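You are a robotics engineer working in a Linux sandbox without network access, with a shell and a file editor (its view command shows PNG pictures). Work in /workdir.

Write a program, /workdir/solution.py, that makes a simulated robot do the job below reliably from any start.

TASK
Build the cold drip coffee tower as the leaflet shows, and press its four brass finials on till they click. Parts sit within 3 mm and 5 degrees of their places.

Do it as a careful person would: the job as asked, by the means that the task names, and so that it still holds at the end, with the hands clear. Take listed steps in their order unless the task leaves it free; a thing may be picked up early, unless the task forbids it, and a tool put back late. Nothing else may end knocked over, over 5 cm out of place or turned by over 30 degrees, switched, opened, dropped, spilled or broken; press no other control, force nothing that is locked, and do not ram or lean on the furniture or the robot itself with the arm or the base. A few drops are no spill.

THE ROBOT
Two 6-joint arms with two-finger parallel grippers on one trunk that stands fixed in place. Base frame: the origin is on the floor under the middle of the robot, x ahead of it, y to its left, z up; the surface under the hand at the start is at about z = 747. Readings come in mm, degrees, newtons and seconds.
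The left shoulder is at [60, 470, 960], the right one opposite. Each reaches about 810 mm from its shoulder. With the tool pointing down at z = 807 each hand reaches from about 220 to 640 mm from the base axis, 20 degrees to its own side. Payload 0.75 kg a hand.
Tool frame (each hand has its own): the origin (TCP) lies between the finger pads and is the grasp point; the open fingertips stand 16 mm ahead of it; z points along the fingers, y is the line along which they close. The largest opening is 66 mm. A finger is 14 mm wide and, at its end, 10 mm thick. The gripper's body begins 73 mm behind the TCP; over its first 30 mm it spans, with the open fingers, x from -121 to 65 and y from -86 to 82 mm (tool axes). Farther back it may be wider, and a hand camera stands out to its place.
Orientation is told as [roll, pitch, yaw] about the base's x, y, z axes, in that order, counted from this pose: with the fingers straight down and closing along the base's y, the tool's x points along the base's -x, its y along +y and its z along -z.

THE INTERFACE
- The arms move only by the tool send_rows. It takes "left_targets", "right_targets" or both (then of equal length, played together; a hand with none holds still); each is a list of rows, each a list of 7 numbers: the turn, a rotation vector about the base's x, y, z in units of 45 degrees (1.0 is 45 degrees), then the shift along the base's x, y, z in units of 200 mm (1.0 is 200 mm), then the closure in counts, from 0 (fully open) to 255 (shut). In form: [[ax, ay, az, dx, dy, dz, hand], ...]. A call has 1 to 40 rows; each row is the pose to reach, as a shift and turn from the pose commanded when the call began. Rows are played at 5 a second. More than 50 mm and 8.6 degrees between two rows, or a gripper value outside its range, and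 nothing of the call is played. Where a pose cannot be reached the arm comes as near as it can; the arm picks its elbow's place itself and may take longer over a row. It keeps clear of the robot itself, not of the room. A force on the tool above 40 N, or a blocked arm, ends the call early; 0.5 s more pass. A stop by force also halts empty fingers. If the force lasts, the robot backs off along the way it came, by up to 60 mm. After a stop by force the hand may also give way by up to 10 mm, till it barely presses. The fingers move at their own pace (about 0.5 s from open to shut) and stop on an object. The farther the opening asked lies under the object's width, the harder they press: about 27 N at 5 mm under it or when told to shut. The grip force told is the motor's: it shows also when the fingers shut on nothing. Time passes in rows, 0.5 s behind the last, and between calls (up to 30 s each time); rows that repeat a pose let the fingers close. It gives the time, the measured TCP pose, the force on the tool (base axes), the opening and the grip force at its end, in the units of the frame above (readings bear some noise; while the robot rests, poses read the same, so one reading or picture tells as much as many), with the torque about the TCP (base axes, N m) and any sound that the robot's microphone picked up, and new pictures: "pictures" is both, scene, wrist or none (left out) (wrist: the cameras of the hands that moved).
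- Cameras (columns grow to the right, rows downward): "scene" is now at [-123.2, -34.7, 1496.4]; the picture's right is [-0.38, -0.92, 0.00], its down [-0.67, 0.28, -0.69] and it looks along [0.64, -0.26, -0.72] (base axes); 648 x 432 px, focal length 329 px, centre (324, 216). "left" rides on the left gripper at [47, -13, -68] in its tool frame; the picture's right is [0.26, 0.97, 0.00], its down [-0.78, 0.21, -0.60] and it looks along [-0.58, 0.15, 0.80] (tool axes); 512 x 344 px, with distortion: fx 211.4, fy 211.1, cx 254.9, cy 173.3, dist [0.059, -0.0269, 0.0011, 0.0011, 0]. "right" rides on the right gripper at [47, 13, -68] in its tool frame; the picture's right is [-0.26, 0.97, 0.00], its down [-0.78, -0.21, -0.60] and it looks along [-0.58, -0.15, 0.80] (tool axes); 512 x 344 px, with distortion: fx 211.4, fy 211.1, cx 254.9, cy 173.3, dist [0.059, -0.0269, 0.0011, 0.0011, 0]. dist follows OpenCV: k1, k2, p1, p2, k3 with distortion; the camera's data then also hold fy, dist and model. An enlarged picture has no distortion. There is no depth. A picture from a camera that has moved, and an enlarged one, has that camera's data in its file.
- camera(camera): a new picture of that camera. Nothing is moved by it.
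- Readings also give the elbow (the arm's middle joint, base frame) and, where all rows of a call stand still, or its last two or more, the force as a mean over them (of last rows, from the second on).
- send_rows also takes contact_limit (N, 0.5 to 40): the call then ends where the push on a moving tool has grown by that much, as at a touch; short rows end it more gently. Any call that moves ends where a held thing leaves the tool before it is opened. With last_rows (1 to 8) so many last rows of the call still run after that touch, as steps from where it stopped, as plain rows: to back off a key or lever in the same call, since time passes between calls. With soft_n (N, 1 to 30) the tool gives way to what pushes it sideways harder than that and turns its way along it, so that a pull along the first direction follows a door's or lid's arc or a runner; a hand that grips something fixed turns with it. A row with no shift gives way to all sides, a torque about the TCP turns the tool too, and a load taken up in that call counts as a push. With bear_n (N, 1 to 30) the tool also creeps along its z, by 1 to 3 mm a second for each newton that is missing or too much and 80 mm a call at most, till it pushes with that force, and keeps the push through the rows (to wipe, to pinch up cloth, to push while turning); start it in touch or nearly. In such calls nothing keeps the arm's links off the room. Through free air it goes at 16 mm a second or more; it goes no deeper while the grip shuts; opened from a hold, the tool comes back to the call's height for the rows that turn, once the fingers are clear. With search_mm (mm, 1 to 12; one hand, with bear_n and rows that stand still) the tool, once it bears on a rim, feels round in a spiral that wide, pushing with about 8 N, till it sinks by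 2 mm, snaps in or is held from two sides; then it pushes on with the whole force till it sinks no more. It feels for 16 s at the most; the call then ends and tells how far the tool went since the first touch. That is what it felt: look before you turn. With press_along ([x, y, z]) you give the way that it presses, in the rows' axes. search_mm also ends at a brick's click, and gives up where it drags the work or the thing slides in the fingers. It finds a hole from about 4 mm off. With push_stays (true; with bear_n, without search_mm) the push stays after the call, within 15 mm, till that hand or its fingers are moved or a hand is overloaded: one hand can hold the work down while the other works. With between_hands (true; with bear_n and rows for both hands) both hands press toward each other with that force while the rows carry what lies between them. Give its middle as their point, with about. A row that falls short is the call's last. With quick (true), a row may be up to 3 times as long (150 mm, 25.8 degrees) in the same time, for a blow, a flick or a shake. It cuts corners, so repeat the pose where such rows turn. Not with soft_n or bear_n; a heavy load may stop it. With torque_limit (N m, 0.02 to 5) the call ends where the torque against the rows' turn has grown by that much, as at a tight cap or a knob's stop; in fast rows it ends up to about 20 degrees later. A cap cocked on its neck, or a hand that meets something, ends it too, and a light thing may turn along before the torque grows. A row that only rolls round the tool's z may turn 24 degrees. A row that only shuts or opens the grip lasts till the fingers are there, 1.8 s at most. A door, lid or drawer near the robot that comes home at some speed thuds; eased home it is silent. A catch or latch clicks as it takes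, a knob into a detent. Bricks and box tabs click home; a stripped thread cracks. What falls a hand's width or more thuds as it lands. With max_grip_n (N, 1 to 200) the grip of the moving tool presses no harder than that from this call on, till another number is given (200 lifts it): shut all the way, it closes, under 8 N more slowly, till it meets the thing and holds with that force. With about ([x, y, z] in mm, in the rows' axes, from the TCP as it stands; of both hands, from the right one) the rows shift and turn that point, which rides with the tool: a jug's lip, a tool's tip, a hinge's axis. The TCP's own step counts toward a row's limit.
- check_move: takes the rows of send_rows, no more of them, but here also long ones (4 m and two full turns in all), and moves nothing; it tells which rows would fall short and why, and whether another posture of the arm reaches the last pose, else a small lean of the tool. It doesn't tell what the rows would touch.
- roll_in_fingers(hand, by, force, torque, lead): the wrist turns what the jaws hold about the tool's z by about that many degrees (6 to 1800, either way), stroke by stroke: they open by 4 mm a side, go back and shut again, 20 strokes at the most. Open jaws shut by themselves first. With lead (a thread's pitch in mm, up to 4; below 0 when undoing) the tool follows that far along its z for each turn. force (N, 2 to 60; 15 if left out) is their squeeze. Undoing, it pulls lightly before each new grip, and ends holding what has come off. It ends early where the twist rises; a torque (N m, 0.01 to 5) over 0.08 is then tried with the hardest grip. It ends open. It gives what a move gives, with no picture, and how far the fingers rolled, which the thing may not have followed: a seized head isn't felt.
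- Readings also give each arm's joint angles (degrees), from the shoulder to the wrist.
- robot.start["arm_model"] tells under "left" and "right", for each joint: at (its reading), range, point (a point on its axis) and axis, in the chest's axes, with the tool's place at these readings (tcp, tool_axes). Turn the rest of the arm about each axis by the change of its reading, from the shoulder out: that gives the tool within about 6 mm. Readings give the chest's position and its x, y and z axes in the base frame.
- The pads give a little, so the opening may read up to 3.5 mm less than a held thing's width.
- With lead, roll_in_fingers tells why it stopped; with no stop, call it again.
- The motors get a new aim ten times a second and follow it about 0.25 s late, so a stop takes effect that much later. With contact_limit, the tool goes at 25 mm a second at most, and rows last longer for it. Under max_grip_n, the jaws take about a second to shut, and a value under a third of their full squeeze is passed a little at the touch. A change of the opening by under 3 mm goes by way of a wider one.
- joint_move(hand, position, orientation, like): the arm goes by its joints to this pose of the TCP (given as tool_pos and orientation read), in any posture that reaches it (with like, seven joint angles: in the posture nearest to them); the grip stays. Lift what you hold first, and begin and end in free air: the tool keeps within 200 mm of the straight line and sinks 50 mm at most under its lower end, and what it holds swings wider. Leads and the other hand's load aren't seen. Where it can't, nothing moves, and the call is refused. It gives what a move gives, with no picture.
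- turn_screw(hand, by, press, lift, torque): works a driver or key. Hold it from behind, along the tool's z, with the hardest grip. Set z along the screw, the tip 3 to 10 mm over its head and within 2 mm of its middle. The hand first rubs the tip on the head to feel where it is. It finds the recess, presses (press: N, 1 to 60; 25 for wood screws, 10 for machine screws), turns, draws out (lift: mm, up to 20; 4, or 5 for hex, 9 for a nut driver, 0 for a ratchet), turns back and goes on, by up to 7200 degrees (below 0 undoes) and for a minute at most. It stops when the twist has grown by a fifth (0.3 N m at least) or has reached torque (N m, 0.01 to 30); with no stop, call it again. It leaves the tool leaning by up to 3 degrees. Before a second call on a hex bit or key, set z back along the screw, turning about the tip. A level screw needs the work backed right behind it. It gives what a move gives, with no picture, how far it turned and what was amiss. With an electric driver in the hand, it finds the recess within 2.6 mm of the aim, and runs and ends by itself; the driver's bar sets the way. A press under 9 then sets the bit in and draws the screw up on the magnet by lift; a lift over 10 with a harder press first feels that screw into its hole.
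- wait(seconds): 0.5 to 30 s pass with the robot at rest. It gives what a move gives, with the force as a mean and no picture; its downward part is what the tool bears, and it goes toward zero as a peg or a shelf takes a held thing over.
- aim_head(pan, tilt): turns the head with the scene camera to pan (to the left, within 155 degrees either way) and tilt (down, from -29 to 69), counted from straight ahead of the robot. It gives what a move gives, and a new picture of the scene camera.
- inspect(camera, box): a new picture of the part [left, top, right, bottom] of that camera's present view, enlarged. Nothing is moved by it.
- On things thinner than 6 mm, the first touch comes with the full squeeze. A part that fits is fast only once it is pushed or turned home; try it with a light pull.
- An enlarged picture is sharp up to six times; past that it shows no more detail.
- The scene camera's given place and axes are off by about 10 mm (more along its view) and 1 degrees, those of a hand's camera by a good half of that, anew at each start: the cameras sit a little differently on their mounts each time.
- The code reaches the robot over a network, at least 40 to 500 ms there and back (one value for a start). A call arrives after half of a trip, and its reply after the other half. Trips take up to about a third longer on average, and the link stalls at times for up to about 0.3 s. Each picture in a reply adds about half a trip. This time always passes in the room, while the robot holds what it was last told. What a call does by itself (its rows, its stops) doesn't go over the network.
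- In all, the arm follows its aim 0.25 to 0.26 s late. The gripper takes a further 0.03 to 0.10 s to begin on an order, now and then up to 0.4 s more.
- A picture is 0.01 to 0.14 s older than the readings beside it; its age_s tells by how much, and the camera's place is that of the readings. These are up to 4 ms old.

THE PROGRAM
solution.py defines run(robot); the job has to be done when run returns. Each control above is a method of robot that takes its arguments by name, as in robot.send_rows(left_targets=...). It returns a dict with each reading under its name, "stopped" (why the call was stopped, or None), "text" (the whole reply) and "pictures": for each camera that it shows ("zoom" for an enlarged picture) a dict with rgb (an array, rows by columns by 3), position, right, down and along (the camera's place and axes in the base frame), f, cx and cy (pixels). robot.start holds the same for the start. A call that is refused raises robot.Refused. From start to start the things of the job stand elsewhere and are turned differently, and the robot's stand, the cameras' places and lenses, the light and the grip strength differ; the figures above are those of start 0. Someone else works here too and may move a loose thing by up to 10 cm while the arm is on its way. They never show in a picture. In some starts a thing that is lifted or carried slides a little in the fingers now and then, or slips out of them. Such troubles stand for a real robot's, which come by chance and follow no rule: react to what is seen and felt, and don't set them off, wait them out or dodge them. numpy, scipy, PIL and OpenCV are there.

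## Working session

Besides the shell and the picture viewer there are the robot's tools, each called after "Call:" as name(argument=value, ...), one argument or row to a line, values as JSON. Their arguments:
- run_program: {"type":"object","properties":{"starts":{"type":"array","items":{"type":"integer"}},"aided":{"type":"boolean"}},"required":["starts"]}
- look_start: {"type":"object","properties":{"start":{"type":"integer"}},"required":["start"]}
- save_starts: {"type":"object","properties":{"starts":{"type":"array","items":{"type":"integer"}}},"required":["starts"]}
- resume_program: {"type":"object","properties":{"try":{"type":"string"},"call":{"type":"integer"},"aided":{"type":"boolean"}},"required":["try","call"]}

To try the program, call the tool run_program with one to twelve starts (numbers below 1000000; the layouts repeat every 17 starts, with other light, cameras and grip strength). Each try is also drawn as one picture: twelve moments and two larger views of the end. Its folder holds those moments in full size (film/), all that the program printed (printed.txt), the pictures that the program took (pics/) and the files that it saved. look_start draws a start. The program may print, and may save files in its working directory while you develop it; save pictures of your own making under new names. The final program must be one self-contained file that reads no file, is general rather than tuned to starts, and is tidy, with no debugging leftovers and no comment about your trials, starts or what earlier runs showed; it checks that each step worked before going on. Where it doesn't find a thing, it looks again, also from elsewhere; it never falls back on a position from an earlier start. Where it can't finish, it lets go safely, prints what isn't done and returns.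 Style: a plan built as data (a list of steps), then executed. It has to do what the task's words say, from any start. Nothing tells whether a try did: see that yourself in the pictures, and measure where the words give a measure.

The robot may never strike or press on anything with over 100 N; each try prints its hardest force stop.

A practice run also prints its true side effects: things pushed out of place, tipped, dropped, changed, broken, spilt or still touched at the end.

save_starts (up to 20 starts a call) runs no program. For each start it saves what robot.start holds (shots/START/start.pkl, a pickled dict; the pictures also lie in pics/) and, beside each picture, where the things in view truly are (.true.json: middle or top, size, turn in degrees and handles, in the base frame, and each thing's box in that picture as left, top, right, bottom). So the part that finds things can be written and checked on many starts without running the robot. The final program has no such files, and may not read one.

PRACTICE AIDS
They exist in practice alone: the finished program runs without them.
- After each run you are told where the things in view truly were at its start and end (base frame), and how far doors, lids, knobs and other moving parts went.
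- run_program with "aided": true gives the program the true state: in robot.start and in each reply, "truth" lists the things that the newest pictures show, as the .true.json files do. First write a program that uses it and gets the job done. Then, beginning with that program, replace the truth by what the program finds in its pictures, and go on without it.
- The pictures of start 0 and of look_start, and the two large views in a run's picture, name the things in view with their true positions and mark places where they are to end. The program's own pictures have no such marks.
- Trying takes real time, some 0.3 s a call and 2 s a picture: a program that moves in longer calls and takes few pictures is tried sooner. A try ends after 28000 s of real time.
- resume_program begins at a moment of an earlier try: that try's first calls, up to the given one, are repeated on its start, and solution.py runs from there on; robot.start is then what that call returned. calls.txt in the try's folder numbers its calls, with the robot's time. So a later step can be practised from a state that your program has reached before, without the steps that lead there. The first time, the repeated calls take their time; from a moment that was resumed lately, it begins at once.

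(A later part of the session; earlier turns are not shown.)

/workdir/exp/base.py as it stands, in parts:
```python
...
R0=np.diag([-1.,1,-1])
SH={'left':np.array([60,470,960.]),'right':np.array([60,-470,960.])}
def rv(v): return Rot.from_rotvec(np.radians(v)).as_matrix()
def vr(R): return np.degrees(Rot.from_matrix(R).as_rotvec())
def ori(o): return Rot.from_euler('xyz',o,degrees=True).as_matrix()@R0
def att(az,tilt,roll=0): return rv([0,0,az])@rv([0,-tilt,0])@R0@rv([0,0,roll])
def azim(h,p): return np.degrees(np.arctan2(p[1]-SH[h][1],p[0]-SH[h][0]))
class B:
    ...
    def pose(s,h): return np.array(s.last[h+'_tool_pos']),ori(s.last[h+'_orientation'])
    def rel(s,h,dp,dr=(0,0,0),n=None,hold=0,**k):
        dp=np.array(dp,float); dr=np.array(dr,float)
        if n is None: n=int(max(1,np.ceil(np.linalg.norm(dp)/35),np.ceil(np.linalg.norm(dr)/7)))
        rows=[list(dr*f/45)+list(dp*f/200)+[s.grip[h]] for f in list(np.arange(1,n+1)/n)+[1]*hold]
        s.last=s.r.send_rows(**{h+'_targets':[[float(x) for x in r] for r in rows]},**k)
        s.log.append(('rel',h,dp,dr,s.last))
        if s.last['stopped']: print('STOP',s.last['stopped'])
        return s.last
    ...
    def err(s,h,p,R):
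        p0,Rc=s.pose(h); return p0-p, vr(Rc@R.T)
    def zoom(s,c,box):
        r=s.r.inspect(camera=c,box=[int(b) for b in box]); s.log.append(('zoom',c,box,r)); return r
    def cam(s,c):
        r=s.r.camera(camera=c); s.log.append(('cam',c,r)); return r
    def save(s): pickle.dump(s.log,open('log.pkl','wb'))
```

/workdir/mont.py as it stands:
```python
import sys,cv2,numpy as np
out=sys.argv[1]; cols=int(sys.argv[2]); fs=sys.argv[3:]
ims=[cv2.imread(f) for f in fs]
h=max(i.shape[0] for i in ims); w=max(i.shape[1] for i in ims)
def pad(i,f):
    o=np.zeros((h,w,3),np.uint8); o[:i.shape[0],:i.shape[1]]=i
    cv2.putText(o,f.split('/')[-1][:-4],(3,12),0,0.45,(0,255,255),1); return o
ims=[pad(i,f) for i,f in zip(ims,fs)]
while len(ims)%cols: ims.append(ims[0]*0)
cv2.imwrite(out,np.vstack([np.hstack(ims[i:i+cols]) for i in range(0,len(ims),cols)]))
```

```bash
cd /workdir; cat > exp/kin.py <<'E'
SIGN={'left':np.array([-1,1,1,-1,1,-1.]),'right':np.ones(6)}
def rx(a): return rv([a,0,0])
def ry(a): return rv([0,a,0])
def rz(a): return rv([0,0,a])
CT=ry(-90)@R0
UP=np.array([59.55,0,300.]); FORE=300.; HAND=199.7
def fk(h,q):
    R1=rz(q[0]); R2=R1@ry(q[1]); e=SH[h]+R2@UP
    R3=R2@ry(q[2]-90); w=e+R3[:,0]*FORE
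    R6=R3@rx(q[3])@ry(q[4])@rx(q[5])
    return w+R6[:,0]*HAND, R6@CT, e
def jq(h,r): return np.array(r[h+'_joint angles'])[[0,1,3,4,5,6]]*SIGN[h]
def ik(h,p,R):
    w=p-R[:,2]*HAND-SH[h]; q0=np.degrees(np.arctan2(w[1],w[0])); r=np.hypot(w[0],w[1]); d=np.linalg.norm(w); L=np.linalg.norm(UP)
    a=np.degrees(np.arccos((L*L+d*d-FORE**2)/(2*L*d))); b=np.degrees(np.arccos((L*L+FORE**2-d*d)/(2*L*FORE)))
    off=np.degrees(np.arctan2(UP[0],UP[2]))
    q1=90-np.degrees(np.arctan2(w[2],r))-a-off; q2=180-b+off
    M=(rz(q0)@ry(q1+q2-90)).T@R@CT.T
    q4=np.degrees(np.arccos(np.clip(M[0,0],-1,1))); q3=np.degrees(np.arctan2(M[1,0],-M[2,0])); q5=np.degrees(np.arctan2(M[0,1],M[0,2]))
    if abs(q3)>90: q3-=180*np.sign(q3); q5-=180*np.sign(q5); q4=-q4
    return np.array([q0,q1,q2,q3,q4,q5])
E
cat > /tmp/t.py <<'E'
exec(open('exp/base.py').read()); exec(open('exp/kin.py').read())
from scipy.optimize import least_squares
D=[]
for i in range(17):
    d=pickle.load(open(f'shots/{i}/start.pkl','rb'))
    D+=[(h,d) for h in SH]
def res(x):
    global UP,FORE,HAND
    UP=np.array([x[0],0,x[1]]); FORE=x[2]; HAND=x[3]
    o=[]
    for h,d in D:
        p,R,e=fk(h,jq(h,d)); o+=list(p-d[h+'_tool_pos'])+list(e-d[h+'_elbow'])
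    return np.array(o)
s=least_squares(res,[59.55,300,300,200]); print(s.x, s.fun.reshape(-1,6).std(0), s.fun.reshape(-1,6).mean(0))
print(s.fun.reshape(-1,6)[:8])
for h,d in D[:8]:
    print(jq(h,d), ik(h,np.array(d[h+'_tool_pos']),ori(d[h+'_orientation']))-jq(h,d))
am=D[0][1]['arm_model']['right']; P=np.array(am['point']+[am['tcp']]); print(np.linalg.norm(np.diff(P,axis=0),axis=1))
E
python3 /tmp/t.py
```

```text
[ 59.56 299.93 300.11 199.76] [0.26 0.19 0.23 1.63 1.38 1.37] [-0.07 -0.04  0.    0.01 -0.49 -0.11]
[[-0.18 -0.36 -0.39  0.11 -0.68 -2.03]
 [ 0.28 -0.24 -0.63  0.57 -0.84  0.33]
 [ 0.22  0.11  0.19 -1.61  0.44 -0.7 ]
 [ 0.01  0.01  0.07  2.74 -1.35  0.96]
 [ 0.29 -0.09 -0.26  2.21 -3.54  0.63]
 [-0.12  0.11  0.02  0.52  1.8   0.32]
 [ 0.03 -0.01 -0.26  1.7  -2.31  1.15]
 [ 0.01  0.09  0.22  1.86 -1.05 -1.17]]
[-58.2  48.6  32.3  -0.  100.1 -58.1] [ 0.02 -0.03 -0.02  0.05  0.08  0.03]
[14.6 -0.8 97.5  0.  83.9 14.5] [ 0.03 -0.11  0.01  0.03  0.01  0.03]
[-44.2  22.3  77.4  -0.   81.  -44.1] [-0.03 -0.    0.04  0.01 -0.03 -0.03]
[-49.    2.8  82.8   0.   96.6 -49. ] [-0.03 -0.    0.01  0.06 -0.01 -0.01]
[-55.5  34.4  52.   -0.1  94.5 -55.5] [-0.05 -0.1   0.13  0.08 -0.07 -0.05]
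[24.9  2.2 89.7  0.  88.7 25. ] [-0.06  0.03 -0.03  0.07  0.03  0.03]
[-52.8  21.7  62.5  -0.   96.6 -52.7] [-0.02 -0.07  0.05  0.04 -0.07 -0.11]
[41.6 11.5 85.   0.  84.2 41.4] [-0.02 -0.05  0.11  0.03 -0.12  0.07]
[ 48.     0.   305.8  199.97 100.   104.7   95.  ]
```

```bash
cd /workdir; cat >> exp/kin.py <<'E'
class J(B):
    def __init__(s,robot):
        B.__init__(s,robot); s.cmd={h:(s.pose(h)[0],R0.copy()) for h in SH}
    def q(s,h): return ik(h,*s.pose(h))
    def to(s,h,p,R,n=None,hold=0,**k):
        p0,Rc=s.cmd[h]; r=s.rel(h,np.array(p)-p0,vr(R@Rc.T),n=n,hold=hold,**k); s.cmd[h]=(np.array(p,float),R); s.log[-1]=('to',h,s.cmd[h],r); return r
    def toq(s,h,q,**k): return s.to(h,*fk(h,q)[:2],**k)
    def aim(s,h,p,tilt,roll=0,**k): return s.to(h,p,att(azim(h,p),tilt,roll),**k)
    def look(s,c,P,size):
        r=s.cam(c); d=r['pictures'][c]; v=np.array(P)-d['position']; z=v@d['along']
        u=np.array([v@d['right'],v@d['down']])/z*d['f']+[d['cx'],d['cy']]; w=size/z*d['f']/2
        return s.zoom(c,[u[0]-w*1.5,u[1]-w,u[0]+w*1.5,u[1]+w])
E
cat > exp/e2.py <<'E'
def run(robot):
    b=J(robot)
    b.to('left',[280,300,1000],R0)
    h='right'
    b.aim(h,[380,-150,900],10)
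    q0=ik(h,*b.cmd[h])
    for j in range(6):
        amp=[1.5,2.5,1.5,4,2.5,4][j]
        for k,f in enumerate([1,.66,.33,0,-.33,-.66,-1,-.66,-.33,0,.33,.66,1,0]):
            q=q0.copy(); q[j]+=amp*f
            b.toq(h,q,pictures='wrist',hold=1)
            print(j,round(amp*f,2),b.q(h)-q0,b.last['right_contact_force'],b.last['right_ft_torque'])
    b.save()
E
cat exp/base.py exp/kin.py exp/e2.py > solution.py
```

```text
(no output)
```

Call:
run_program(
  starts=[0],
)

```text
start 0: the program ran to its end; ended at 93 s after 86 calls; force stops 0; side effects: none; picture: runs/004_start0/film.png
truly, at the start (base frame, mm): tower base middle [418.0, -111.0, 765.0], turned 102.0 degrees; long pillar middle [614.0, -304.0, 823.0], turned -90.0 degrees; short pillar middle [562.0, -305.0, 799.0], turned -90.0 degrees; long pillar middle [614.0, -354.0, 823.0], turned -90.0 degrees; short pillar middle [562.0, -355.0, 799.0], turned -90.0 degrees; long pillar middle [614.0, -404.0, 823.0], turned -90.0 degrees; short pillar middle [562.0, -405.0, 799.0], turned -90.0 degrees; long pillar middle [615.0, -454.0, 823.0], turned -90.0 degrees; short pillar middle [563.0, -455.0, 799.0], turned -90.0 degrees; square wooden plate middle [385.0, 72.0, 766.0], turned -88.0 degrees; square wooden plate middle [545.0, 78.0, 766.0], turned -88.0 degrees; small glass carafe middle [298.0, -554.0, 779.0], turned 147.0 degrees; coffee chamber middle [592.0, -178.0, 784.0], turned -43.0 degrees; white filter middle [325.0, -326.0, 770.0], turned 116.0 degrees; blue water jar middle [454.0, -379.0, 819.0], turned -95.0 degrees; wooden jar lid middle [471.0, -534.0, 760.0], turned 165.0 degrees
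truly, at the end (base frame, mm): tower base middle [418.0, -111.0, 765.0], turned 102.0 degrees; long pillar middle [614.0, -304.0, 823.0], turned -90.0 degrees; short pillar middle [562.0, -305.0, 799.0], turned -90.0 degrees; long pillar middle [614.0, -354.0, 823.0], turned -90.0 degrees; short pillar middle [562.0, -355.0, 799.0], turned -90.0 degrees; long pillar middle [614.0, -404.0, 823.0], turned -90.0 degrees; short pillar middle [562.0, -405.0, 799.0], turned -90.0 degrees; long pillar middle [615.0, -454.0, 823.0], turned -90.0 degrees; short pillar middle [563.0, -455.0, 799.0], turned -90.0 degrees; square wooden plate middle [385.0, 72.0, 766.0], turned -88.0 degrees; square wooden plate middle [545.0, 78.0, 766.0], turned -88.0 degrees; small glass carafe middle [298.0, -554.0, 779.0], turned 147.0 degrees; coffee chamber middle [592.0, -178.0, 784.0], turned -43.0 degrees; white filter middle [325.0, -326.0, 770.0], turned 116.0 degrees; blue water jar middle [454.0, -379.0, 819.0], turned -95.0 degrees; wooden jar lid middle [471.0, -534.0, 760.0], turned 165.0 degrees
 0.59  0.03] [2.0, 2.4, -2.5] [-0.05, -0.05, 0.06]
3 4 [-0.    1.04  0.27  3.77  0.42  0.09] [4.1, 3.6, -0.4] [-0.2, 0.17, 0.06]
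3 0 [0.   1.02 0.29 0.31 0.4  0.12] [2.9, 1.3, -1.4] [-0.15, 0.19, 0.0]
4 2.5 [ 0.04  1.07  0.17  0.37  2.66 -0.27] [2.3, 1.1, -2.5] [0.18, -0.12, -0.01]
4 1.65 [ 0.01  1.02  0.22  0.27  2.16 -0.34] [3.1, 2.4, -1.8] [-0.18, 0.13, 0.02]
4 0.83 [ 0.01  1.01  0.14  0.27  1.65 -0.34] [-1.2, -0.1, -0.4] [-0.18, 0.19, -0.01]
4 0.0 [ 0.    1.04  0.09  0.07  0.47 -0.44] [3.2, 3.1, -1.3] [-0.15, 0.21, -0.02]
4 -0.83 [-0.05  0.93  0.21  0.13 -0.24 -0.13] [2.7, 2.7, -0.9] [-0.14, 0.16, 0.0]
4 -1.65 [ 0.01  0.95  0.16 -0.   -1.    0.01] [0.0, 0.4, -0.4] [-0.17, 0.17, 0.0]
4 -2.5 [ 0.03  0.95  0.06 -0.01 -1.71  0.03] [-0.4, 0.3, -1.5] [-0.15, 0.14, -0.01]
4 -1.65 [-0.02  0.89  0.13  0.13 -1.72 -0.1 ] [2.5, 3.2, -1.9] [0.13, -0.18, 0.03]
4 -0.83 [-0.04  0.9   0.11  0.26 -0.31 -0.19] [-0.1, 0.4, -3.3] [0.12, -0.2, 0.01]
4 0.0 [-0.04  0.9   0.1   0.25  0.21 -0.18] [0.2, 1.2, -1.8] [0.19, -0.13, -0.02]
4 0.83 [-0.02  0.92  0.08  0.14  1.   -0.2 ] [1.9, 1.6, -1.6] [0.2, -0.13, -0.01]
4 1.65 [-0.05  0.86  0.12  0.14  1.82 -0.23] [1.8, 1.3, -1.9] [0.23, -0.18, -0.04]
4 2.5 [-0.04  0.88  0.05  0.14  2.77 -0.22] [2.2, 1.7, -2.0] [0.18, -0.11, 0.0]
4 0.0 [-0.05  0.86  0.11  0.15  0.74 -0.24] [0.5, 0.4, -1.5] [-0.22, 0.16, 0.03]
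5 4 [-0.02  0.85  0.09 -0.08  0.65  3.88] [1.1, 0.7, -1.2] [-0.12, 0.27, -0.03]
5 2.64 [-0.05  0.79  0.13  0.13  0.26  2.44] [0.5, 1.5, -2.9] [0.18, -0.17, 0.01]
5 1.32 [-0.08  0.83  0.07  0.07  0.4   1.56] [3.1, 1.8, -0.7] [-0.01, 0.08, -0.05]
5 0 [-0.05  0.78  0.13 -0.05  0.29  0.28] [-0.3, -0.7, -1.7] [0.07, 0.01, -0.03]
5 -1.32 [-0.09  0.78  0.07  0.4   0.45 -1.7 ] [-2.8, -1.5, -3.0] [0.12, -0.15, 0.0]
5 -2.64 [-0.09  0.77  0.05  0.13  0.48 -2.74] [1.5, 2.6, -0.3] [0.02, 0.08, -0.03]
5 -4 [-0.05  0.73  0.06 -0.    0.5  -3.91] [0.0, 0.4, -2.3] [0.09, -0.01, -0.04]
5 -2.64 [-0.1   0.74  0.02  0.1   0.54 -3.22] [1.0, 0.6, -1.1] [-0.01, -0.05, 0.06]
5 -1.32 [-0.07  0.74  0.01 -0.08  0.54 -1.51] [2.8, 0.6, -1.7] [0.06, -0.01, -0.06]
5 0 [-0.05  0.7   0.06 -0.11  0.55  0.02] [-1.0, -1.4, -2.2] [0.19, -0.16, 0.0]
5 1.32 [-0.05  0.72  0.01  0.    0.27  1.24] [-0.7, -1.7, -1.9] [0.2, -0.18, 0.0]
5 2.64 [-0.05  0.73  0.01  0.31  0.34  2.04] [2.6, 2.0, -0.7] [0.02, 0.01, -0.03]
5 4 [-0.07  0.72  0.03  0.27  0.32  3.52] [0.6, 0.3, -1.1] [0.06, -0.02, -0.01]
5 0 [-0.03  0.7  -0.03  0.21  0.63  0.04] [-3.2, -2.0, -2.1] [0.15, -0.2, 0.03]
```

```bash
cd /workdir; head -56 runs/004_start0/printed.txt; P=runs/004_start0/pics; python3 mont.py pics/a.png 2 $P/003_right.png $P/009_right.png
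```

```text
0 1.5 [ 1.33 -0.57  0.97  0.12 -0.01 -0.03] [-6.5, -7.4, 0.8] [-0.01, 0.02, -0.01]
0 0.99 [ 1.06 -0.52  0.81  0.28  0.01 -0.3 ] [-8.6, -7.9, -0.7] [0.13, -0.16, 0.03]
0 0.49 [ 0.63 -0.47  0.74  0.16  0.13 -0.26] [-7.4, -7.2, -0.6] [0.19, -0.13, 0.01]
0 0.0 [ 0.25 -0.44  0.61  0.15  0.23 -0.24] [-3.4, -2.5, 1.9] [-0.18, 0.21, -0.01]
0 -0.49 [-0.36 -0.4   0.59  0.05  0.21 -0.29] [-4.0, -3.9, 1.3] [-0.06, 0.16, 0.04]
0 -0.99 [-1.02 -0.42  0.63  0.15  0.2  -0.2 ] [-7.6, -8.3, -1.7] [0.22, -0.15, 0.0]
0 -1.5 [-1.41 -0.33  0.51  0.04  0.32 -0.23] [-3.0, -1.7, 1.0] [-0.1, 0.21, 0.01]
0 -0.99 [-1.27 -0.4   0.57  0.03  0.23 -0.18] [0.3, -0.9, 1.6] [-0.15, 0.18, 0.01]
0 -0.49 [-0.86 -0.35  0.51  0.38  0.24 -0.28] [-3.4, -3.5, 0.2] [0.02, -0.03, 0.03]
0 0.0 [-0.32 -0.3   0.42  0.13  0.58 -0.09] [-2.0, -2.6, 1.1] [-0.17, 0.17, 0.01]
0 0.49 [ 0.15 -0.32  0.49  0.17  0.44 -0.34] [-2.5, -3.8, 0.2] [-0.14, 0.14, -0.04]
0 0.99 [ 0.77 -0.29  0.44  0.01  0.45 -0.03] [-3.7, -4.1, 0.6] [-0.12, 0.2, -0.03]
0 1.5 [ 1.32 -0.26  0.35 -0.02  0.51  0.13] [-4.1, -4.3, 1.4] [-0.1, 0.17, -0.03]
0 0.0 [ 0.08 -0.31  0.44  0.15  0.37 -0.2 ] [-4.6, -3.6, 0.3] [-0.14, 0.16, 0.0]
1 2.5 [ 0.04  1.96  0.35  0.04  0.48 -0.28] [-6.8, -7.5, 0.0] [0.19, -0.16, -0.03]
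1 1.65 [ 0.01  1.91  0.39  0.17  0.4  -0.38] [-2.9, -3.1, -1.5] [0.0, -0.03, 0.0]
1 0.83 [ 0.03  1.9   0.29  0.04  0.51 -0.29] [-2.2, -2.5, -3.7] [0.18, -0.11, 0.0]
1 0.0 [ 0.05  1.83  0.25  0.16  0.42 -0.34] [4.2, 5.3, -3.2] [-0.13, 0.11, 0.04]
1 -0.83 [ 0.    1.09  0.21  0.12  0.49 -0.07] [3.1, 2.8, -5.2] [-0.05, 0.08, 0.0]
1 -1.65 [ 0.03  0.32  0.15 -0.01  0.53  0.03] [1.4, 2.8, -5.4] [0.1, -0.03, 0.01]
1 -2.5 [ 0.05 -0.57  0.11 -0.01  0.46  0.05] [3.9, 3.3, -4.6] [0.12, -0.04, -0.03]
1 -1.65 [-0.03 -0.62  0.17  0.3   0.36 -0.4 ] [2.1, 3.4, -0.8] [-0.09, 0.02, 0.02]
1 -0.83 [-0.04 -0.63  0.2   0.28  0.33 -0.29] [0.4, -0.2, 0.3] [0.02, 0.01, -0.03]
1 0.0 [-0.03 -0.6   0.19  0.15  0.21 -0.21] [0.4, 0.9, 3.5] [-0.15, 0.12, 0.05]
1 0.83 [-0.02  0.14  0.2   0.02  0.26 -0.13] [-1.2, -2.0, 3.3] [0.05, 0.02, 0.0]
1 1.65 [-0.05  1.06  0.18  0.27  0.36 -0.31] [-3.0, -2.8, 1.2] [0.06, -0.13, 0.05]
1 2.5 [-0.05  1.89  0.25  0.04  0.37 -0.27] [-5.1, -4.7, 1.1] [0.18, -0.13, -0.02]
1 0.0 [-0.04  1.88  0.02  0.16  0.8  -0.33] [3.2, 3.6, -4.0] [-0.18, 0.14, 0.01]
2 1.5 [-0.    1.79  1.05  0.14  0.56 -0.18] [8.9, 9.1, -1.6] [-0.18, 0.13, 0.01]
2 0.99 [ 0.    1.73  1.14  0.14  0.54 -0.17] [2.0, 1.2, -4.1] [0.03, -0.07, -0.01]
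2 0.49 [-0.    1.68  0.75  0.26  0.58 -0.25] [-1.6, -1.3, -4.8] [0.05, -0.06, -0.01]
2 0.0 [-0.01  1.65  0.51  0.03  0.53 -0.23] [-1.0, -1.5, -4.9] [-0.01, 0.08, 0.02]
2 -0.49 [-0.02  1.6   0.25  0.04  0.25 -0.24] [0.7, 0.9, -4.5] [-0.16, 0.2, 0.0]
2 -0.99 [-0.03  1.59 -0.64  0.29  0.55 -0.4 ] [-1.3, -1.3, -5.9] [0.05, -0.08, -0.01]
2 -1.5 [-0.03  1.57 -1.01  0.06  0.54 -0.36] [-1.3, -1.5, -5.4] [-0.02, 0.06, -0.04]
2 -0.99 [-0.03  1.58 -1.1   0.06  0.52 -0.36] [6.6, 6.8, -2.3] [-0.19, 0.14, -0.02]
2 -0.49 [-0.05  1.47 -0.71  0.33  0.34 -0.63] [7.9, 8.6, -0.9] [-0.17, 0.05, 0.01]
2 0.0 [-0.06  1.46 -0.34  0.29  0.48 -0.43] [7.5, 8.6, -1.3] [-0.01, -0.02, 0.02]
2 0.49 [-0.1   1.45  0.28  0.44  0.47 -0.65] [7.2, 8.2, -1.7] [-0.1, -0.01, -0.01]
2 0.99 [-0.07  1.42  0.86 -0.13  0.42  0.1 ] [9.2, 8.6, -1.8] [-0.01, 0.13, 0.04]
2 1.5 [-0.11  1.37  1.25 -0.01  0.37  0.09] [9.0, 7.8, -1.9] [0.03, -0.08, 0.01]
2 0.0 [-0.1   1.33  0.72  0.26  0.45 -0.26] [0.9, 1.6, -3.9] [-0.2, 0.1, -0.03]
3 4 [-0.09  1.28  0.67  3.86  0.41 -0.35] [-0.3, -1.3, -5.0] [0.12, -0.19, 0.02]
3 2.64 [-0.05  1.33  0.56  2.71  0.38 -0.14] [1.1, 0.0, -3.4] [0.01, 0.01, 0.02]
3 1.32 [-0.04  1.26  0.58  1.59  0.36 -0.18] [-0.7, 0.8, -3.2] [0.09, -0.01, -0.04]
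3 0 [-0.09  1.23  0.55  0.47  0.32 -0.17] [-0.7, -1.8, -3.8] [0.14, -0.05, -0.05]
3 -1.32 [-0.06  1.21  0.5  -1.07  0.38 -0.33] [-0.9, -0.5, -4.1] [0.05, 0.01, -0.01]
3 -2.64 [-0.08  1.2   0.41 -2.19  0.46 -0.3 ] [2.1, 2.9, -2.0] [-0.16, 0.2, -0.04]
3 -4 [-0.12  1.15  0.39 -3.74  0.37 -0.32] [4.1, 4.0, -2.4] [-0.12, 0.21, 0.02]
3 -2.64 [-0.08  1.18  0.35 -2.41  0.44 -0.27] [-2.1, -2.5, -4.8] [0.17, -0.18, 0.05]
3 -1.32 [-0.03  1.14  0.34 -1.42  0.41 -0.19] [0.0, 0.4, -4.0] [0.03, -0.08, 0.07]
3 0 [-0.    1.09  0.3   0.04  0.51 -0.22] [-2.5, -2.5, -4.8] [0.14, -0.2, 0.01]
3 1.32 [ 0.01  1.11  0.23  1.35  0.55 -0.08] [-0.1, -0.2, -3.9] [0.0, -0.09, 0.0]
3 2.64 [-0.01  1.12  0.15  2.67  0.59  0.03] [2.0, 2.4, -2.5] [-0.05, -0.05, 0.06]
3 4 [-0.    1.04  0.27  3.77  0.42  0.09] [4.1, 3.6, -0.4] [-0.2, 0.17, 0.06]
3 0 [0.   1.02 0.29 0.31 0.4  0.12] [2.9, 1.3, -1.4] [-0.15, 0.19, 0.0]
```

View /workdir/pics/a.png

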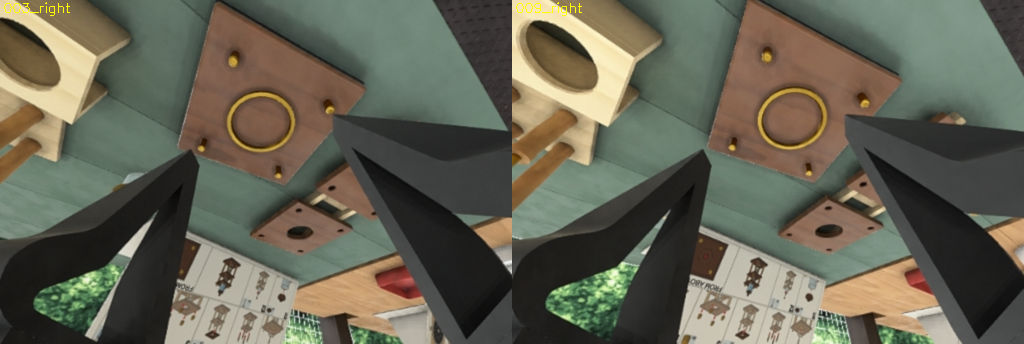

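```bash
cd /workdir; cat > exp/e3.py <<'E'
def run(robot):
    b=J(robot)
    b.to('left',[280,300,1000],R0)
    h='right'
    def at(p,t,*things):
        b.aim(h,p,t,hold=1)
        for P,s in things: b.look(h,P,s)
    at([450,-430,940],20,([454,-379,820],130),([450,-437,840],130),([562,-405,810],110),([614,-404,850],110))
    at([450,-540,900],20); at([450,-540,820],20,([471,-534,760],70),([450,-437,820],130))
    at([450,-540,900],20); at([290,-550,870],20,([298,-554,780],110))
    at([290,-350,870],20); at([300,-350,820],25,([325,-326,770],80),([454,-379,820],130))
    at([300,-350,950],25); at([540,-210,950],30); at([540,-210,860],30,([592,-178,784],110))
    at([540,-210,950],30); at([400,-130,950],20); at([400,-130,830],20,([418,-111,765],200),([418,-111,765],80))
    at([400,-130,950],20); at([300,-500,1000],0)
    h='left'
    at([370,90,900],10); at([370,90,830],10,([385,72,771],160),([335,122,771],60))
    at([520,100,840],20,([545,78,771],160),([495,128,771],60))
    at([260,220,850],20);at([260,220,790],20,([290,180,757],120))
    at([260,220,950],20); at([280,400,1000],0)
    b.cam('scene')
    for P in [[418,-111,765],[385,72,766],[545,78,766],[298,-554,779],[592,-178,784],[325,-326,770],[454,-400,819],[471,-534,760],[590,-330,820],[590,-430,820],[290,190,757]]:
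        b.look('scene',P,190)
    b.save()
E
cat exp/base.py exp/kin.py exp/e3.py > solution.py
```

```text
(no output)
```

Call:
run_program(
  starts=[0],
)

```text
start 0: the program crashed; ended at 4 s after 4 calls; force stops 0; side effects: none; picture: runs/005_start0/film.png
truly, at the start (base frame, mm): tower base middle [418.0, -111.0, 765.0], turned 102.0 degrees; long pillar middle [614.0, -304.0, 823.0], turned -90.0 degrees; short pillar middle [562.0, -305.0, 799.0], turned -90.0 degrees; long pillar middle [614.0, -354.0, 823.0], turned -90.0 degrees; short pillar middle [562.0, -355.0, 799.0], turned -90.0 degrees; long pillar middle [614.0, -404.0, 823.0], turned -90.0 degrees; short pillar middle [562.0, -405.0, 799.0], turned -90.0 degrees; long pillar middle [615.0, -454.0, 823.0], turned -90.0 degrees; short pillar middle [563.0, -455.0, 799.0], turned -90.0 degrees; square wooden plate middle [385.0, 72.0, 766.0], turned -88.0 degrees; square wooden plate middle [545.0, 78.0, 766.0], turned -88.0 degrees; small glass carafe middle [298.0, -554.0, 779.0], turned 147.0 degrees; coffee chamber middle [592.0, -178.0, 784.0], turned -43.0 degrees; white filter middle [325.0, -326.0, 770.0], turned 116.0 degrees; blue water jar middle [454.0, -379.0, 819.0], turned -95.0 degrees; wooden jar lid middle [471.0, -534.0, 760.0], turned 165.0 degrees
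truly, at the end (base frame, mm): tower base middle [418.0, -111.0, 765.0], turned 102.0 degrees; long pillar middle [614.0, -304.0, 823.0], turned -90.0 degrees; short pillar middle [562.0, -305.0, 799.0], turned -90.0 degrees; long pillar middle [614.0, -354.0, 823.0], turned -90.0 degrees; short pillar middle [562.0, -355.0, 799.0], turned -90.0 degrees; long pillar middle [614.0, -404.0, 823.0], turned -90.0 degrees; short pillar middle [562.0, -405.0, 799.0], turned -90.0 degrees; long pillar middle [615.0, -454.0, 823.0], turned -90.0 degrees; short pillar middle [563.0, -455.0, 799.0], turned -90.0 degrees; square wooden plate middle [385.0, 72.0, 766.0], turned -88.0 degrees; square wooden plate middle [545.0, 78.0, 766.0], turned -88.0 degrees; small glass carafe middle [298.0, -554.0, 779.0], turned 147.0 degrees; coffee chamber middle [592.0, -178.0, 784.0], turned -43.0 degrees; white filter middle [325.0, -326.0, 770.0], turned 116.0 degrees; blue water jar middle [454.0, -379.0, 819.0], turned -95.0 degrees; wooden jar lid middle [471.0, -534.0, 760.0], turned 165.0 degrees
Traceback (most recent call last):
  File "solution.py", line 74, in run
    at([450,-430,940],20,([454,-379,820],130),([450,-437,840],130),([562,-405,810],110),([614,-404,850],110))
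    ~~^^^^^^^^^^^^^^^^^^^^^^^^^^^^^^^^^^^^^^^^^^^^^^^^^^^^^^^^^^^^^^^^^^^^^^^^^^^^^^^^^^^^^^^^^^^^^^^^^^^^^^^
  File "solution.py", line 73, in at
    for P,s in things: b.look(h,P,s)
                       ~~~~~~^^^^^^^
  File "solution.py", line 66, in look
    return s.zoom(c,[u[0]-w*1.5,u[1]-w,u[0]+w*1.5,u[1]+w])
           ~~~~~~^^^^^^^^^^^^^^^^^^^^^^^^^^^^^^^^^^^^^^^^^
  File "solution.py", line 30, in zoom
    r=s.r.inspect(camera=c,box=[int(b) for b in box]); s.log.append(('zoom',c,box,r)); return r
Refused: -64 is not a number from 0 to 344
```

```bash
cd /workdir; python3 - <<'E'
s=open('exp/kin.py').read()
s=s.replace("""        return s.zoom(c,[u[0]-w*1.5,u[1]-w,u[0]+w*1.5,u[1]+w])""","""        H,W=d['rgb'].shape[:2]; w=min(w,H/2-1,W/3-1); u=np.clip(u,[w*1.5,w],[W-w*1.5,H-w])
        return s.zoom(c,[u[0]-w*1.5,u[1]-w,u[0]+w*1.5,u[1]+w])""")
open('exp/kin.py','w').write(s)
E
cat > exp/e3.py <<'E'
def run(robot):
    b=J(robot)
    b.to('left',[280,300,1000],R0)
    h='right'
    def at(P,t,dist,size,*more):
        P=np.array(P,float); R=att(azim(h,P),t); p=P-R[:,2]*dist+R[:,0]*dist*0.3
        up=b.cmd[h][0].copy(); up[2]=960; b.to(h,up,b.cmd[h][1]); b.to(h,[p[0],p[1],960],R); b.to(h,p,R,hold=1)
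        b.look(h,P,size)
        for P,s in more: b.look(h,P,s)
    at([454,-400,820],30,110,130)
    at([590,-400,850],30,80,110,([562,-405,810],110))
    at([471,-534,760],30,50,70)
    at([298,-554,780],20,80,110)
    at([325,-326,770],30,60,80)
    at([592,-178,784],40,70,110)
    at([418,-111,765],20,60,200,([418,-111,765],80))
    b.aim(h,[400,-130,950],20); b.to(h,[300,-500,1000],R0)
    h='left'
    at([385,72,771],0,60,160,([435,22,771],60))
    at([545,78,771],20,60,160,([595,28,771],60))
    at([290,180,757],30,50,120)
    b.aim(h,[260,220,950],20); b.to(h,[280,400,1000],R0)
    b.cam('scene')
    for P in [[418,-111,765],[385,72,766],[545,78,766],[298,-554,779],[592,-178,784],[325,-326,770],[454,-400,819],[471,-534,760],[590,-330,820],[590,-430,820],[290,190,757]]:
        b.look('scene',P,190)
    b.save()
E
cat exp/base.py exp/kin.py exp/e3.py > solution.py
```

```text
(no output)
```

Call:
run_program(
  starts=[0],
  aided=true,
)

```text
start 0: the program ran to its end; ended at 66 s after 86 calls; force stops 0; side effects: none; picture: runs/006_start0/film.png
truly, at the start (base frame, mm): tower base middle [418.0, -111.0, 765.0], turned 102.0 degrees; long pillar middle [614.0, -304.0, 823.0], turned -90.0 degrees; short pillar middle [562.0, -305.0, 799.0], turned -90.0 degrees; long pillar middle [614.0, -354.0, 823.0], turned -90.0 degrees; short pillar middle [562.0, -355.0, 799.0], turned -90.0 degrees; long pillar middle [614.0, -404.0, 823.0], turned -90.0 degrees; short pillar middle [562.0, -405.0, 799.0], turned -90.0 degrees; long pillar middle [615.0, -454.0, 823.0], turned -90.0 degrees; short pillar middle [563.0, -455.0, 799.0], turned -90.0 degrees; square wooden plate middle [385.0, 72.0, 766.0], turned -88.0 degrees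; square wooden plate middle [545.0, 78.0, 766.0], turned -88.0 degrees; small glass carafe middle [298.0, -554.0, 779.0], turned 147.0 degrees; coffee chamber middle [592.0, -178.0, 784.0], turned -43.0 degrees; white filter middle [325.0, -326.0, 770.0], turned 116.0 degrees; blue water jar middle [454.0, -379.0, 819.0], turned -95.0 degrees; wooden jar lid middle [471.0, -534.0, 760.0], turned 165.0 degrees
truly, at the end (base frame, mm): tower base middle [418.0, -111.0, 765.0], turned 102.0 degrees; long pillar middle [614.0, -304.0, 823.0], turned -90.0 degrees; short pillar middle [562.0, -305.0, 799.0], turned -90.0 degrees; long pillar middle [614.0, -354.0, 823.0], turned -90.0 degrees; short pillar middle [562.0, -355.0, 799.0], turned -90.0 degrees; long pillar middle [614.0, -404.0, 823.0], turned -90.0 degrees; short pillar middle [562.0, -405.0, 799.0], turned -90.0 degrees; long pillar middle [615.0, -454.0, 823.0], turned -90.0 degrees; short pillar middle [563.0, -455.0, 799.0], turned -90.0 degrees; square wooden plate middle [385.0, 72.0, 766.0], turned -88.0 degrees; square wooden plate middle [545.0, 78.0, 766.0], turned -88.0 degrees; small glass carafe middle [298.0, -554.0, 779.0], turned 147.0 degrees; coffee chamber middle [592.0, -178.0, 784.0], turned -43.0 degrees; white filter middle [325.0, -326.0, 770.0], turned 116.0 degrees; blue water jar middle [454.0, -379.0, 819.0], turned -95.0 degrees; wooden jar lid middle [513.0, -564.0, 760.0], turned 175.0 degrees
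```

```bash
cd /workdir; P=runs/006_start0/pics; ls $P | grep zoom.png | tr '\n' ' '; Z=($(ls $P/*zoom.png)); python3 mont.py pics/a.png 3 ${Z[@]:0:9}; python3 mont.py pics/b.png 3 ${Z[@]:9:5} ${Z[14]}
```

```text
007_zoom.png 013_zoom.png 015_zoom.png 021_zoom.png 027_zoom.png 033_zoom.png 039_zoom.png 045_zoom.png 047_zoom.png 055_zoom.png 057_zoom.png 063_zoom.png 065_zoom.png 071_zoom.png 077_zoom.png 079_zoom.png 081_zoom.png 083_zoom.png 085_zoom.png 087_zoom.png 089_zoom.png 091_zoom.png 093_zoom.png 095_zoom.png 097_zoom.png 
```

View /workdir/pics/a.png

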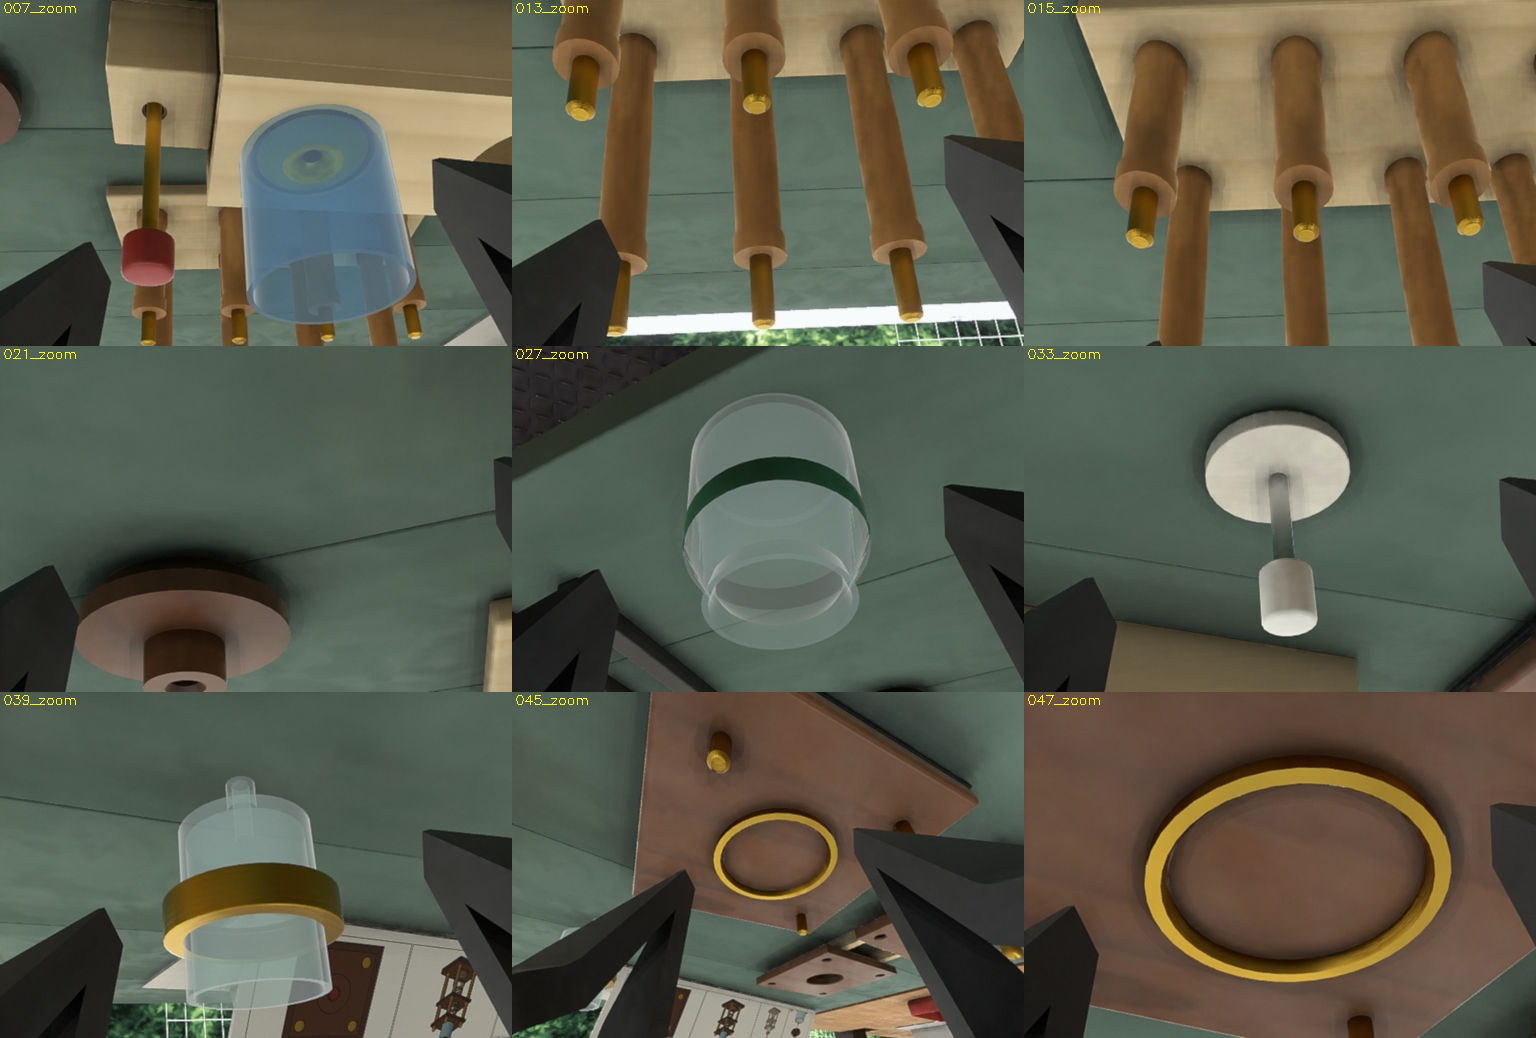

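View /workdir/pics/b.png

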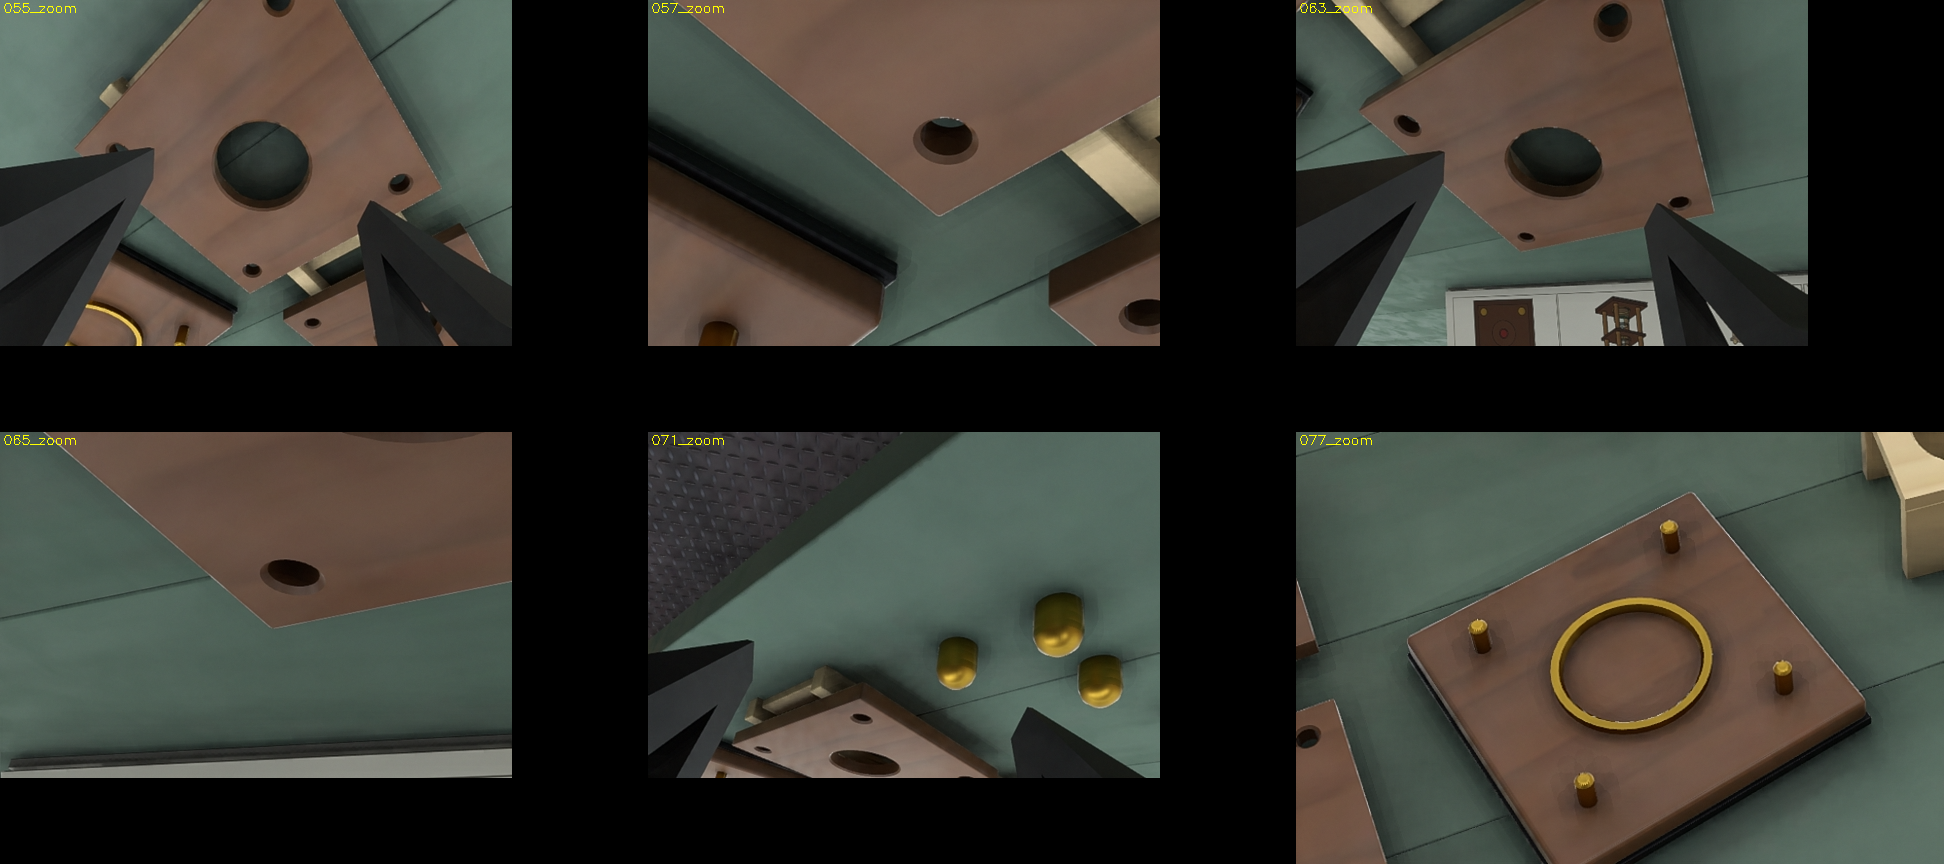

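```bash
cd /workdir; cat > exp/e4.py <<'E'
def run(robot):
    b=J(robot)
    b.to('left',[280,400,1000],R0)
    h='right'
    p=np.array([400,-60,1080.]); C=np.array(robot.start['pictures']['scene']['position'])
    z=np.array([0.1,1,0]); v=p-60*z-C; v/=np.linalg.norm(v); z=z-v*(z@v); z/=np.linalg.norm(z)
    def Rof(y): return np.column_stack([np.cross(y,z),y,z])
    b.to(h,[400,-250,1080],R0)
    for y,g in [(-v,0),(np.cross(v,z),0),(np.cross(v,z),255),(-np.cross(v,z),255)]:
        R=Rof(y); print(ik(h,p,R)); b.grip[h]=g
        o=Rot.from_matrix(R@R0.T).as_euler('xyz',degrees=True)
        try:
            b.last=robot.joint_move(hand=h,position=list(p),orientation=list(o)); b.cmd[h]=(p,R)
        except robot.Refused as e: print(e); continue
        b.to(h,p,R,hold=4,pictures='wrist'); print(b.err(h,p,R),b.last['right_grip_width'])
        b.look('scene',p-z*80,260); b.look('scene',p-z*30,130)
    for g in [200,150,100,50,0]:
        b.grip[h]=g; b.to(h,p,R,hold=3,pictures='wrist'); print(g,b.last['right_grip_width'])
    b.save()
E
cat exp/base.py exp/kin.py exp/e4.py > solution.py
```

```text
(no output)
```

Call:
run_program(
  starts=[0],
  aided=true,
)

```text
start 0: the program ran to its end; ended at 33 s after 31 calls; force stops 0; side effects: none; picture: runs/007_start0/film.png
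truly, at the start (base frame, mm): tower base middle [418.0, -111.0, 765.0], turned 102.0 degrees; long pillar middle [614.0, -304.0, 823.0], turned -90.0 degrees; short pillar middle [562.0, -305.0, 799.0], turned -90.0 degrees; long pillar middle [614.0, -354.0, 823.0], turned -90.0 degrees; short pillar middle [562.0, -355.0, 799.0], turned -90.0 degrees; long pillar middle [614.0, -404.0, 823.0], turned -90.0 degrees; short pillar middle [562.0, -405.0, 799.0], turned -90.0 degrees; long pillar middle [615.0, -454.0, 823.0], turned -90.0 degrees; short pillar middle [563.0, -455.0, 799.0], turned -90.0 degrees; square wooden plate middle [385.0, 72.0, 766.0], turned -88.0 degrees; square wooden plate middle [545.0, 78.0, 766.0], turned -88.0 degrees; small glass carafe middle [298.0, -554.0, 779.0], turned 147.0 degrees; coffee chamber middle [592.0, -178.0, 784.0], turned -43.0 degrees; white filter middle [325.0, -326.0, 770.0], turned 116.0 degrees; blue water jar middle [454.0, -379.0, 819.0], turned -95.0 degrees; wooden jar lid middle [471.0, -534.0, 760.0], turned 165.0 degrees
truly, at the end (base frame, mm): tower base middle [418.0, -111.0, 765.0], turned 102.0 degrees; long pillar middle [614.0, -304.0, 823.0], turned -90.0 degrees; short pillar middle [562.0, -305.0, 799.0], turned -90.0 degrees; long pillar middle [614.0, -354.0, 823.0], turned -90.0 degrees; short pillar middle [562.0, -355.0, 799.0], turned -90.0 degrees; long pillar middle [614.0, -404.0, 823.0], turned -90.0 degrees; short pillar middle [562.0, -405.0, 799.0], turned -90.0 degrees; long pillar middle [615.0, -454.0, 823.0], turned -90.0 degrees; short pillar middle [563.0, -455.0, 799.0], turned -90.0 degrees; square wooden plate middle [385.0, 72.0, 766.0], turned -88.0 degrees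; square wooden plate middle [545.0, 78.0, 766.0], turned -88.0 degrees; small glass carafe middle [298.0, -554.0, 779.0], turned 147.0 degrees; coffee chamber middle [592.0, -178.0, 784.0], turned -43.0 degrees; white filter middle [325.0, -326.0, 770.0], turned 116.0 degrees; blue water jar middle [454.0, -379.0, 819.0], turned -95.0 degrees; wooden jar lid middle [471.0, -534.0, 760.0], turned 165.0 degrees
[ 34.2   12.02 109.04 -66.68 -53.8   90.39]
(array([ 0.2, -0.5, -2.1]), array([-0.34,  0.01,  0.09])) 65.9
[  34.2    12.02  109.04  -66.68  -53.8  -179.61]
(array([ 0.2, -0.6, -4.2]), array([-0.57,  0.03,  0.02])) 65.9
[  34.2    12.02  109.04  -66.68  -53.8  -179.61]
(array([-0.1, -0.5, -5.1]), array([-0.66,  0.45,  0.04])) 0.0
[ 34.2   12.02 109.04 -66.68 -53.8    0.39]
(array([-0.1,  0.8, -2.9]), array([-0.32,  0.09, -0.07])) 0.0
200 14.1
150 27.1
100 39.8
50 52.8
0 66.1
```

```bash
cd /workdir; cat > /tmp/t.py <<'E'
exec(open('exp/base.py').read())
L=pickle.load(open('runs/007_start0/log.pkl','rb'))
ims=[];k=0
for e in L:
    if e[0]=='to': r=e[3]; p=np.array(r['right_tool_pos']); R=ori(r['right_orientation'])
    if e[0]=='zoom':
        d=e[3]['pictures']['zoom']; im=(255*(d['rgb'][:,:,::-1]/255.)**0.6).astype(np.uint8).copy()
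        def pr(x):
            v=p+R@x-d['position']; return tuple(int(a) for a in np.array([v@d['right'],v@d['down']])/(v@d['along'])*d['f']+[d['cx'],d['cy']])
        ax=0 if k<2 else 1
        for z in range(-160,41,20):
            for x in range(-120,121,20):
                X=np.zeros(3); X[ax]=x; X[2]=z; cv2.circle(im,pr(X),1 if (x and z) else 2,(0,0,255) if (x and z) else (0,255,255),-1)
        ims.append(im); k+=1
cv2.imwrite('pics/a.png',np.vstack([np.hstack(ims[i:i+2]) for i in (0,2,6)]))
E
python3 /tmp/t.py
```

```text
(no output)
```

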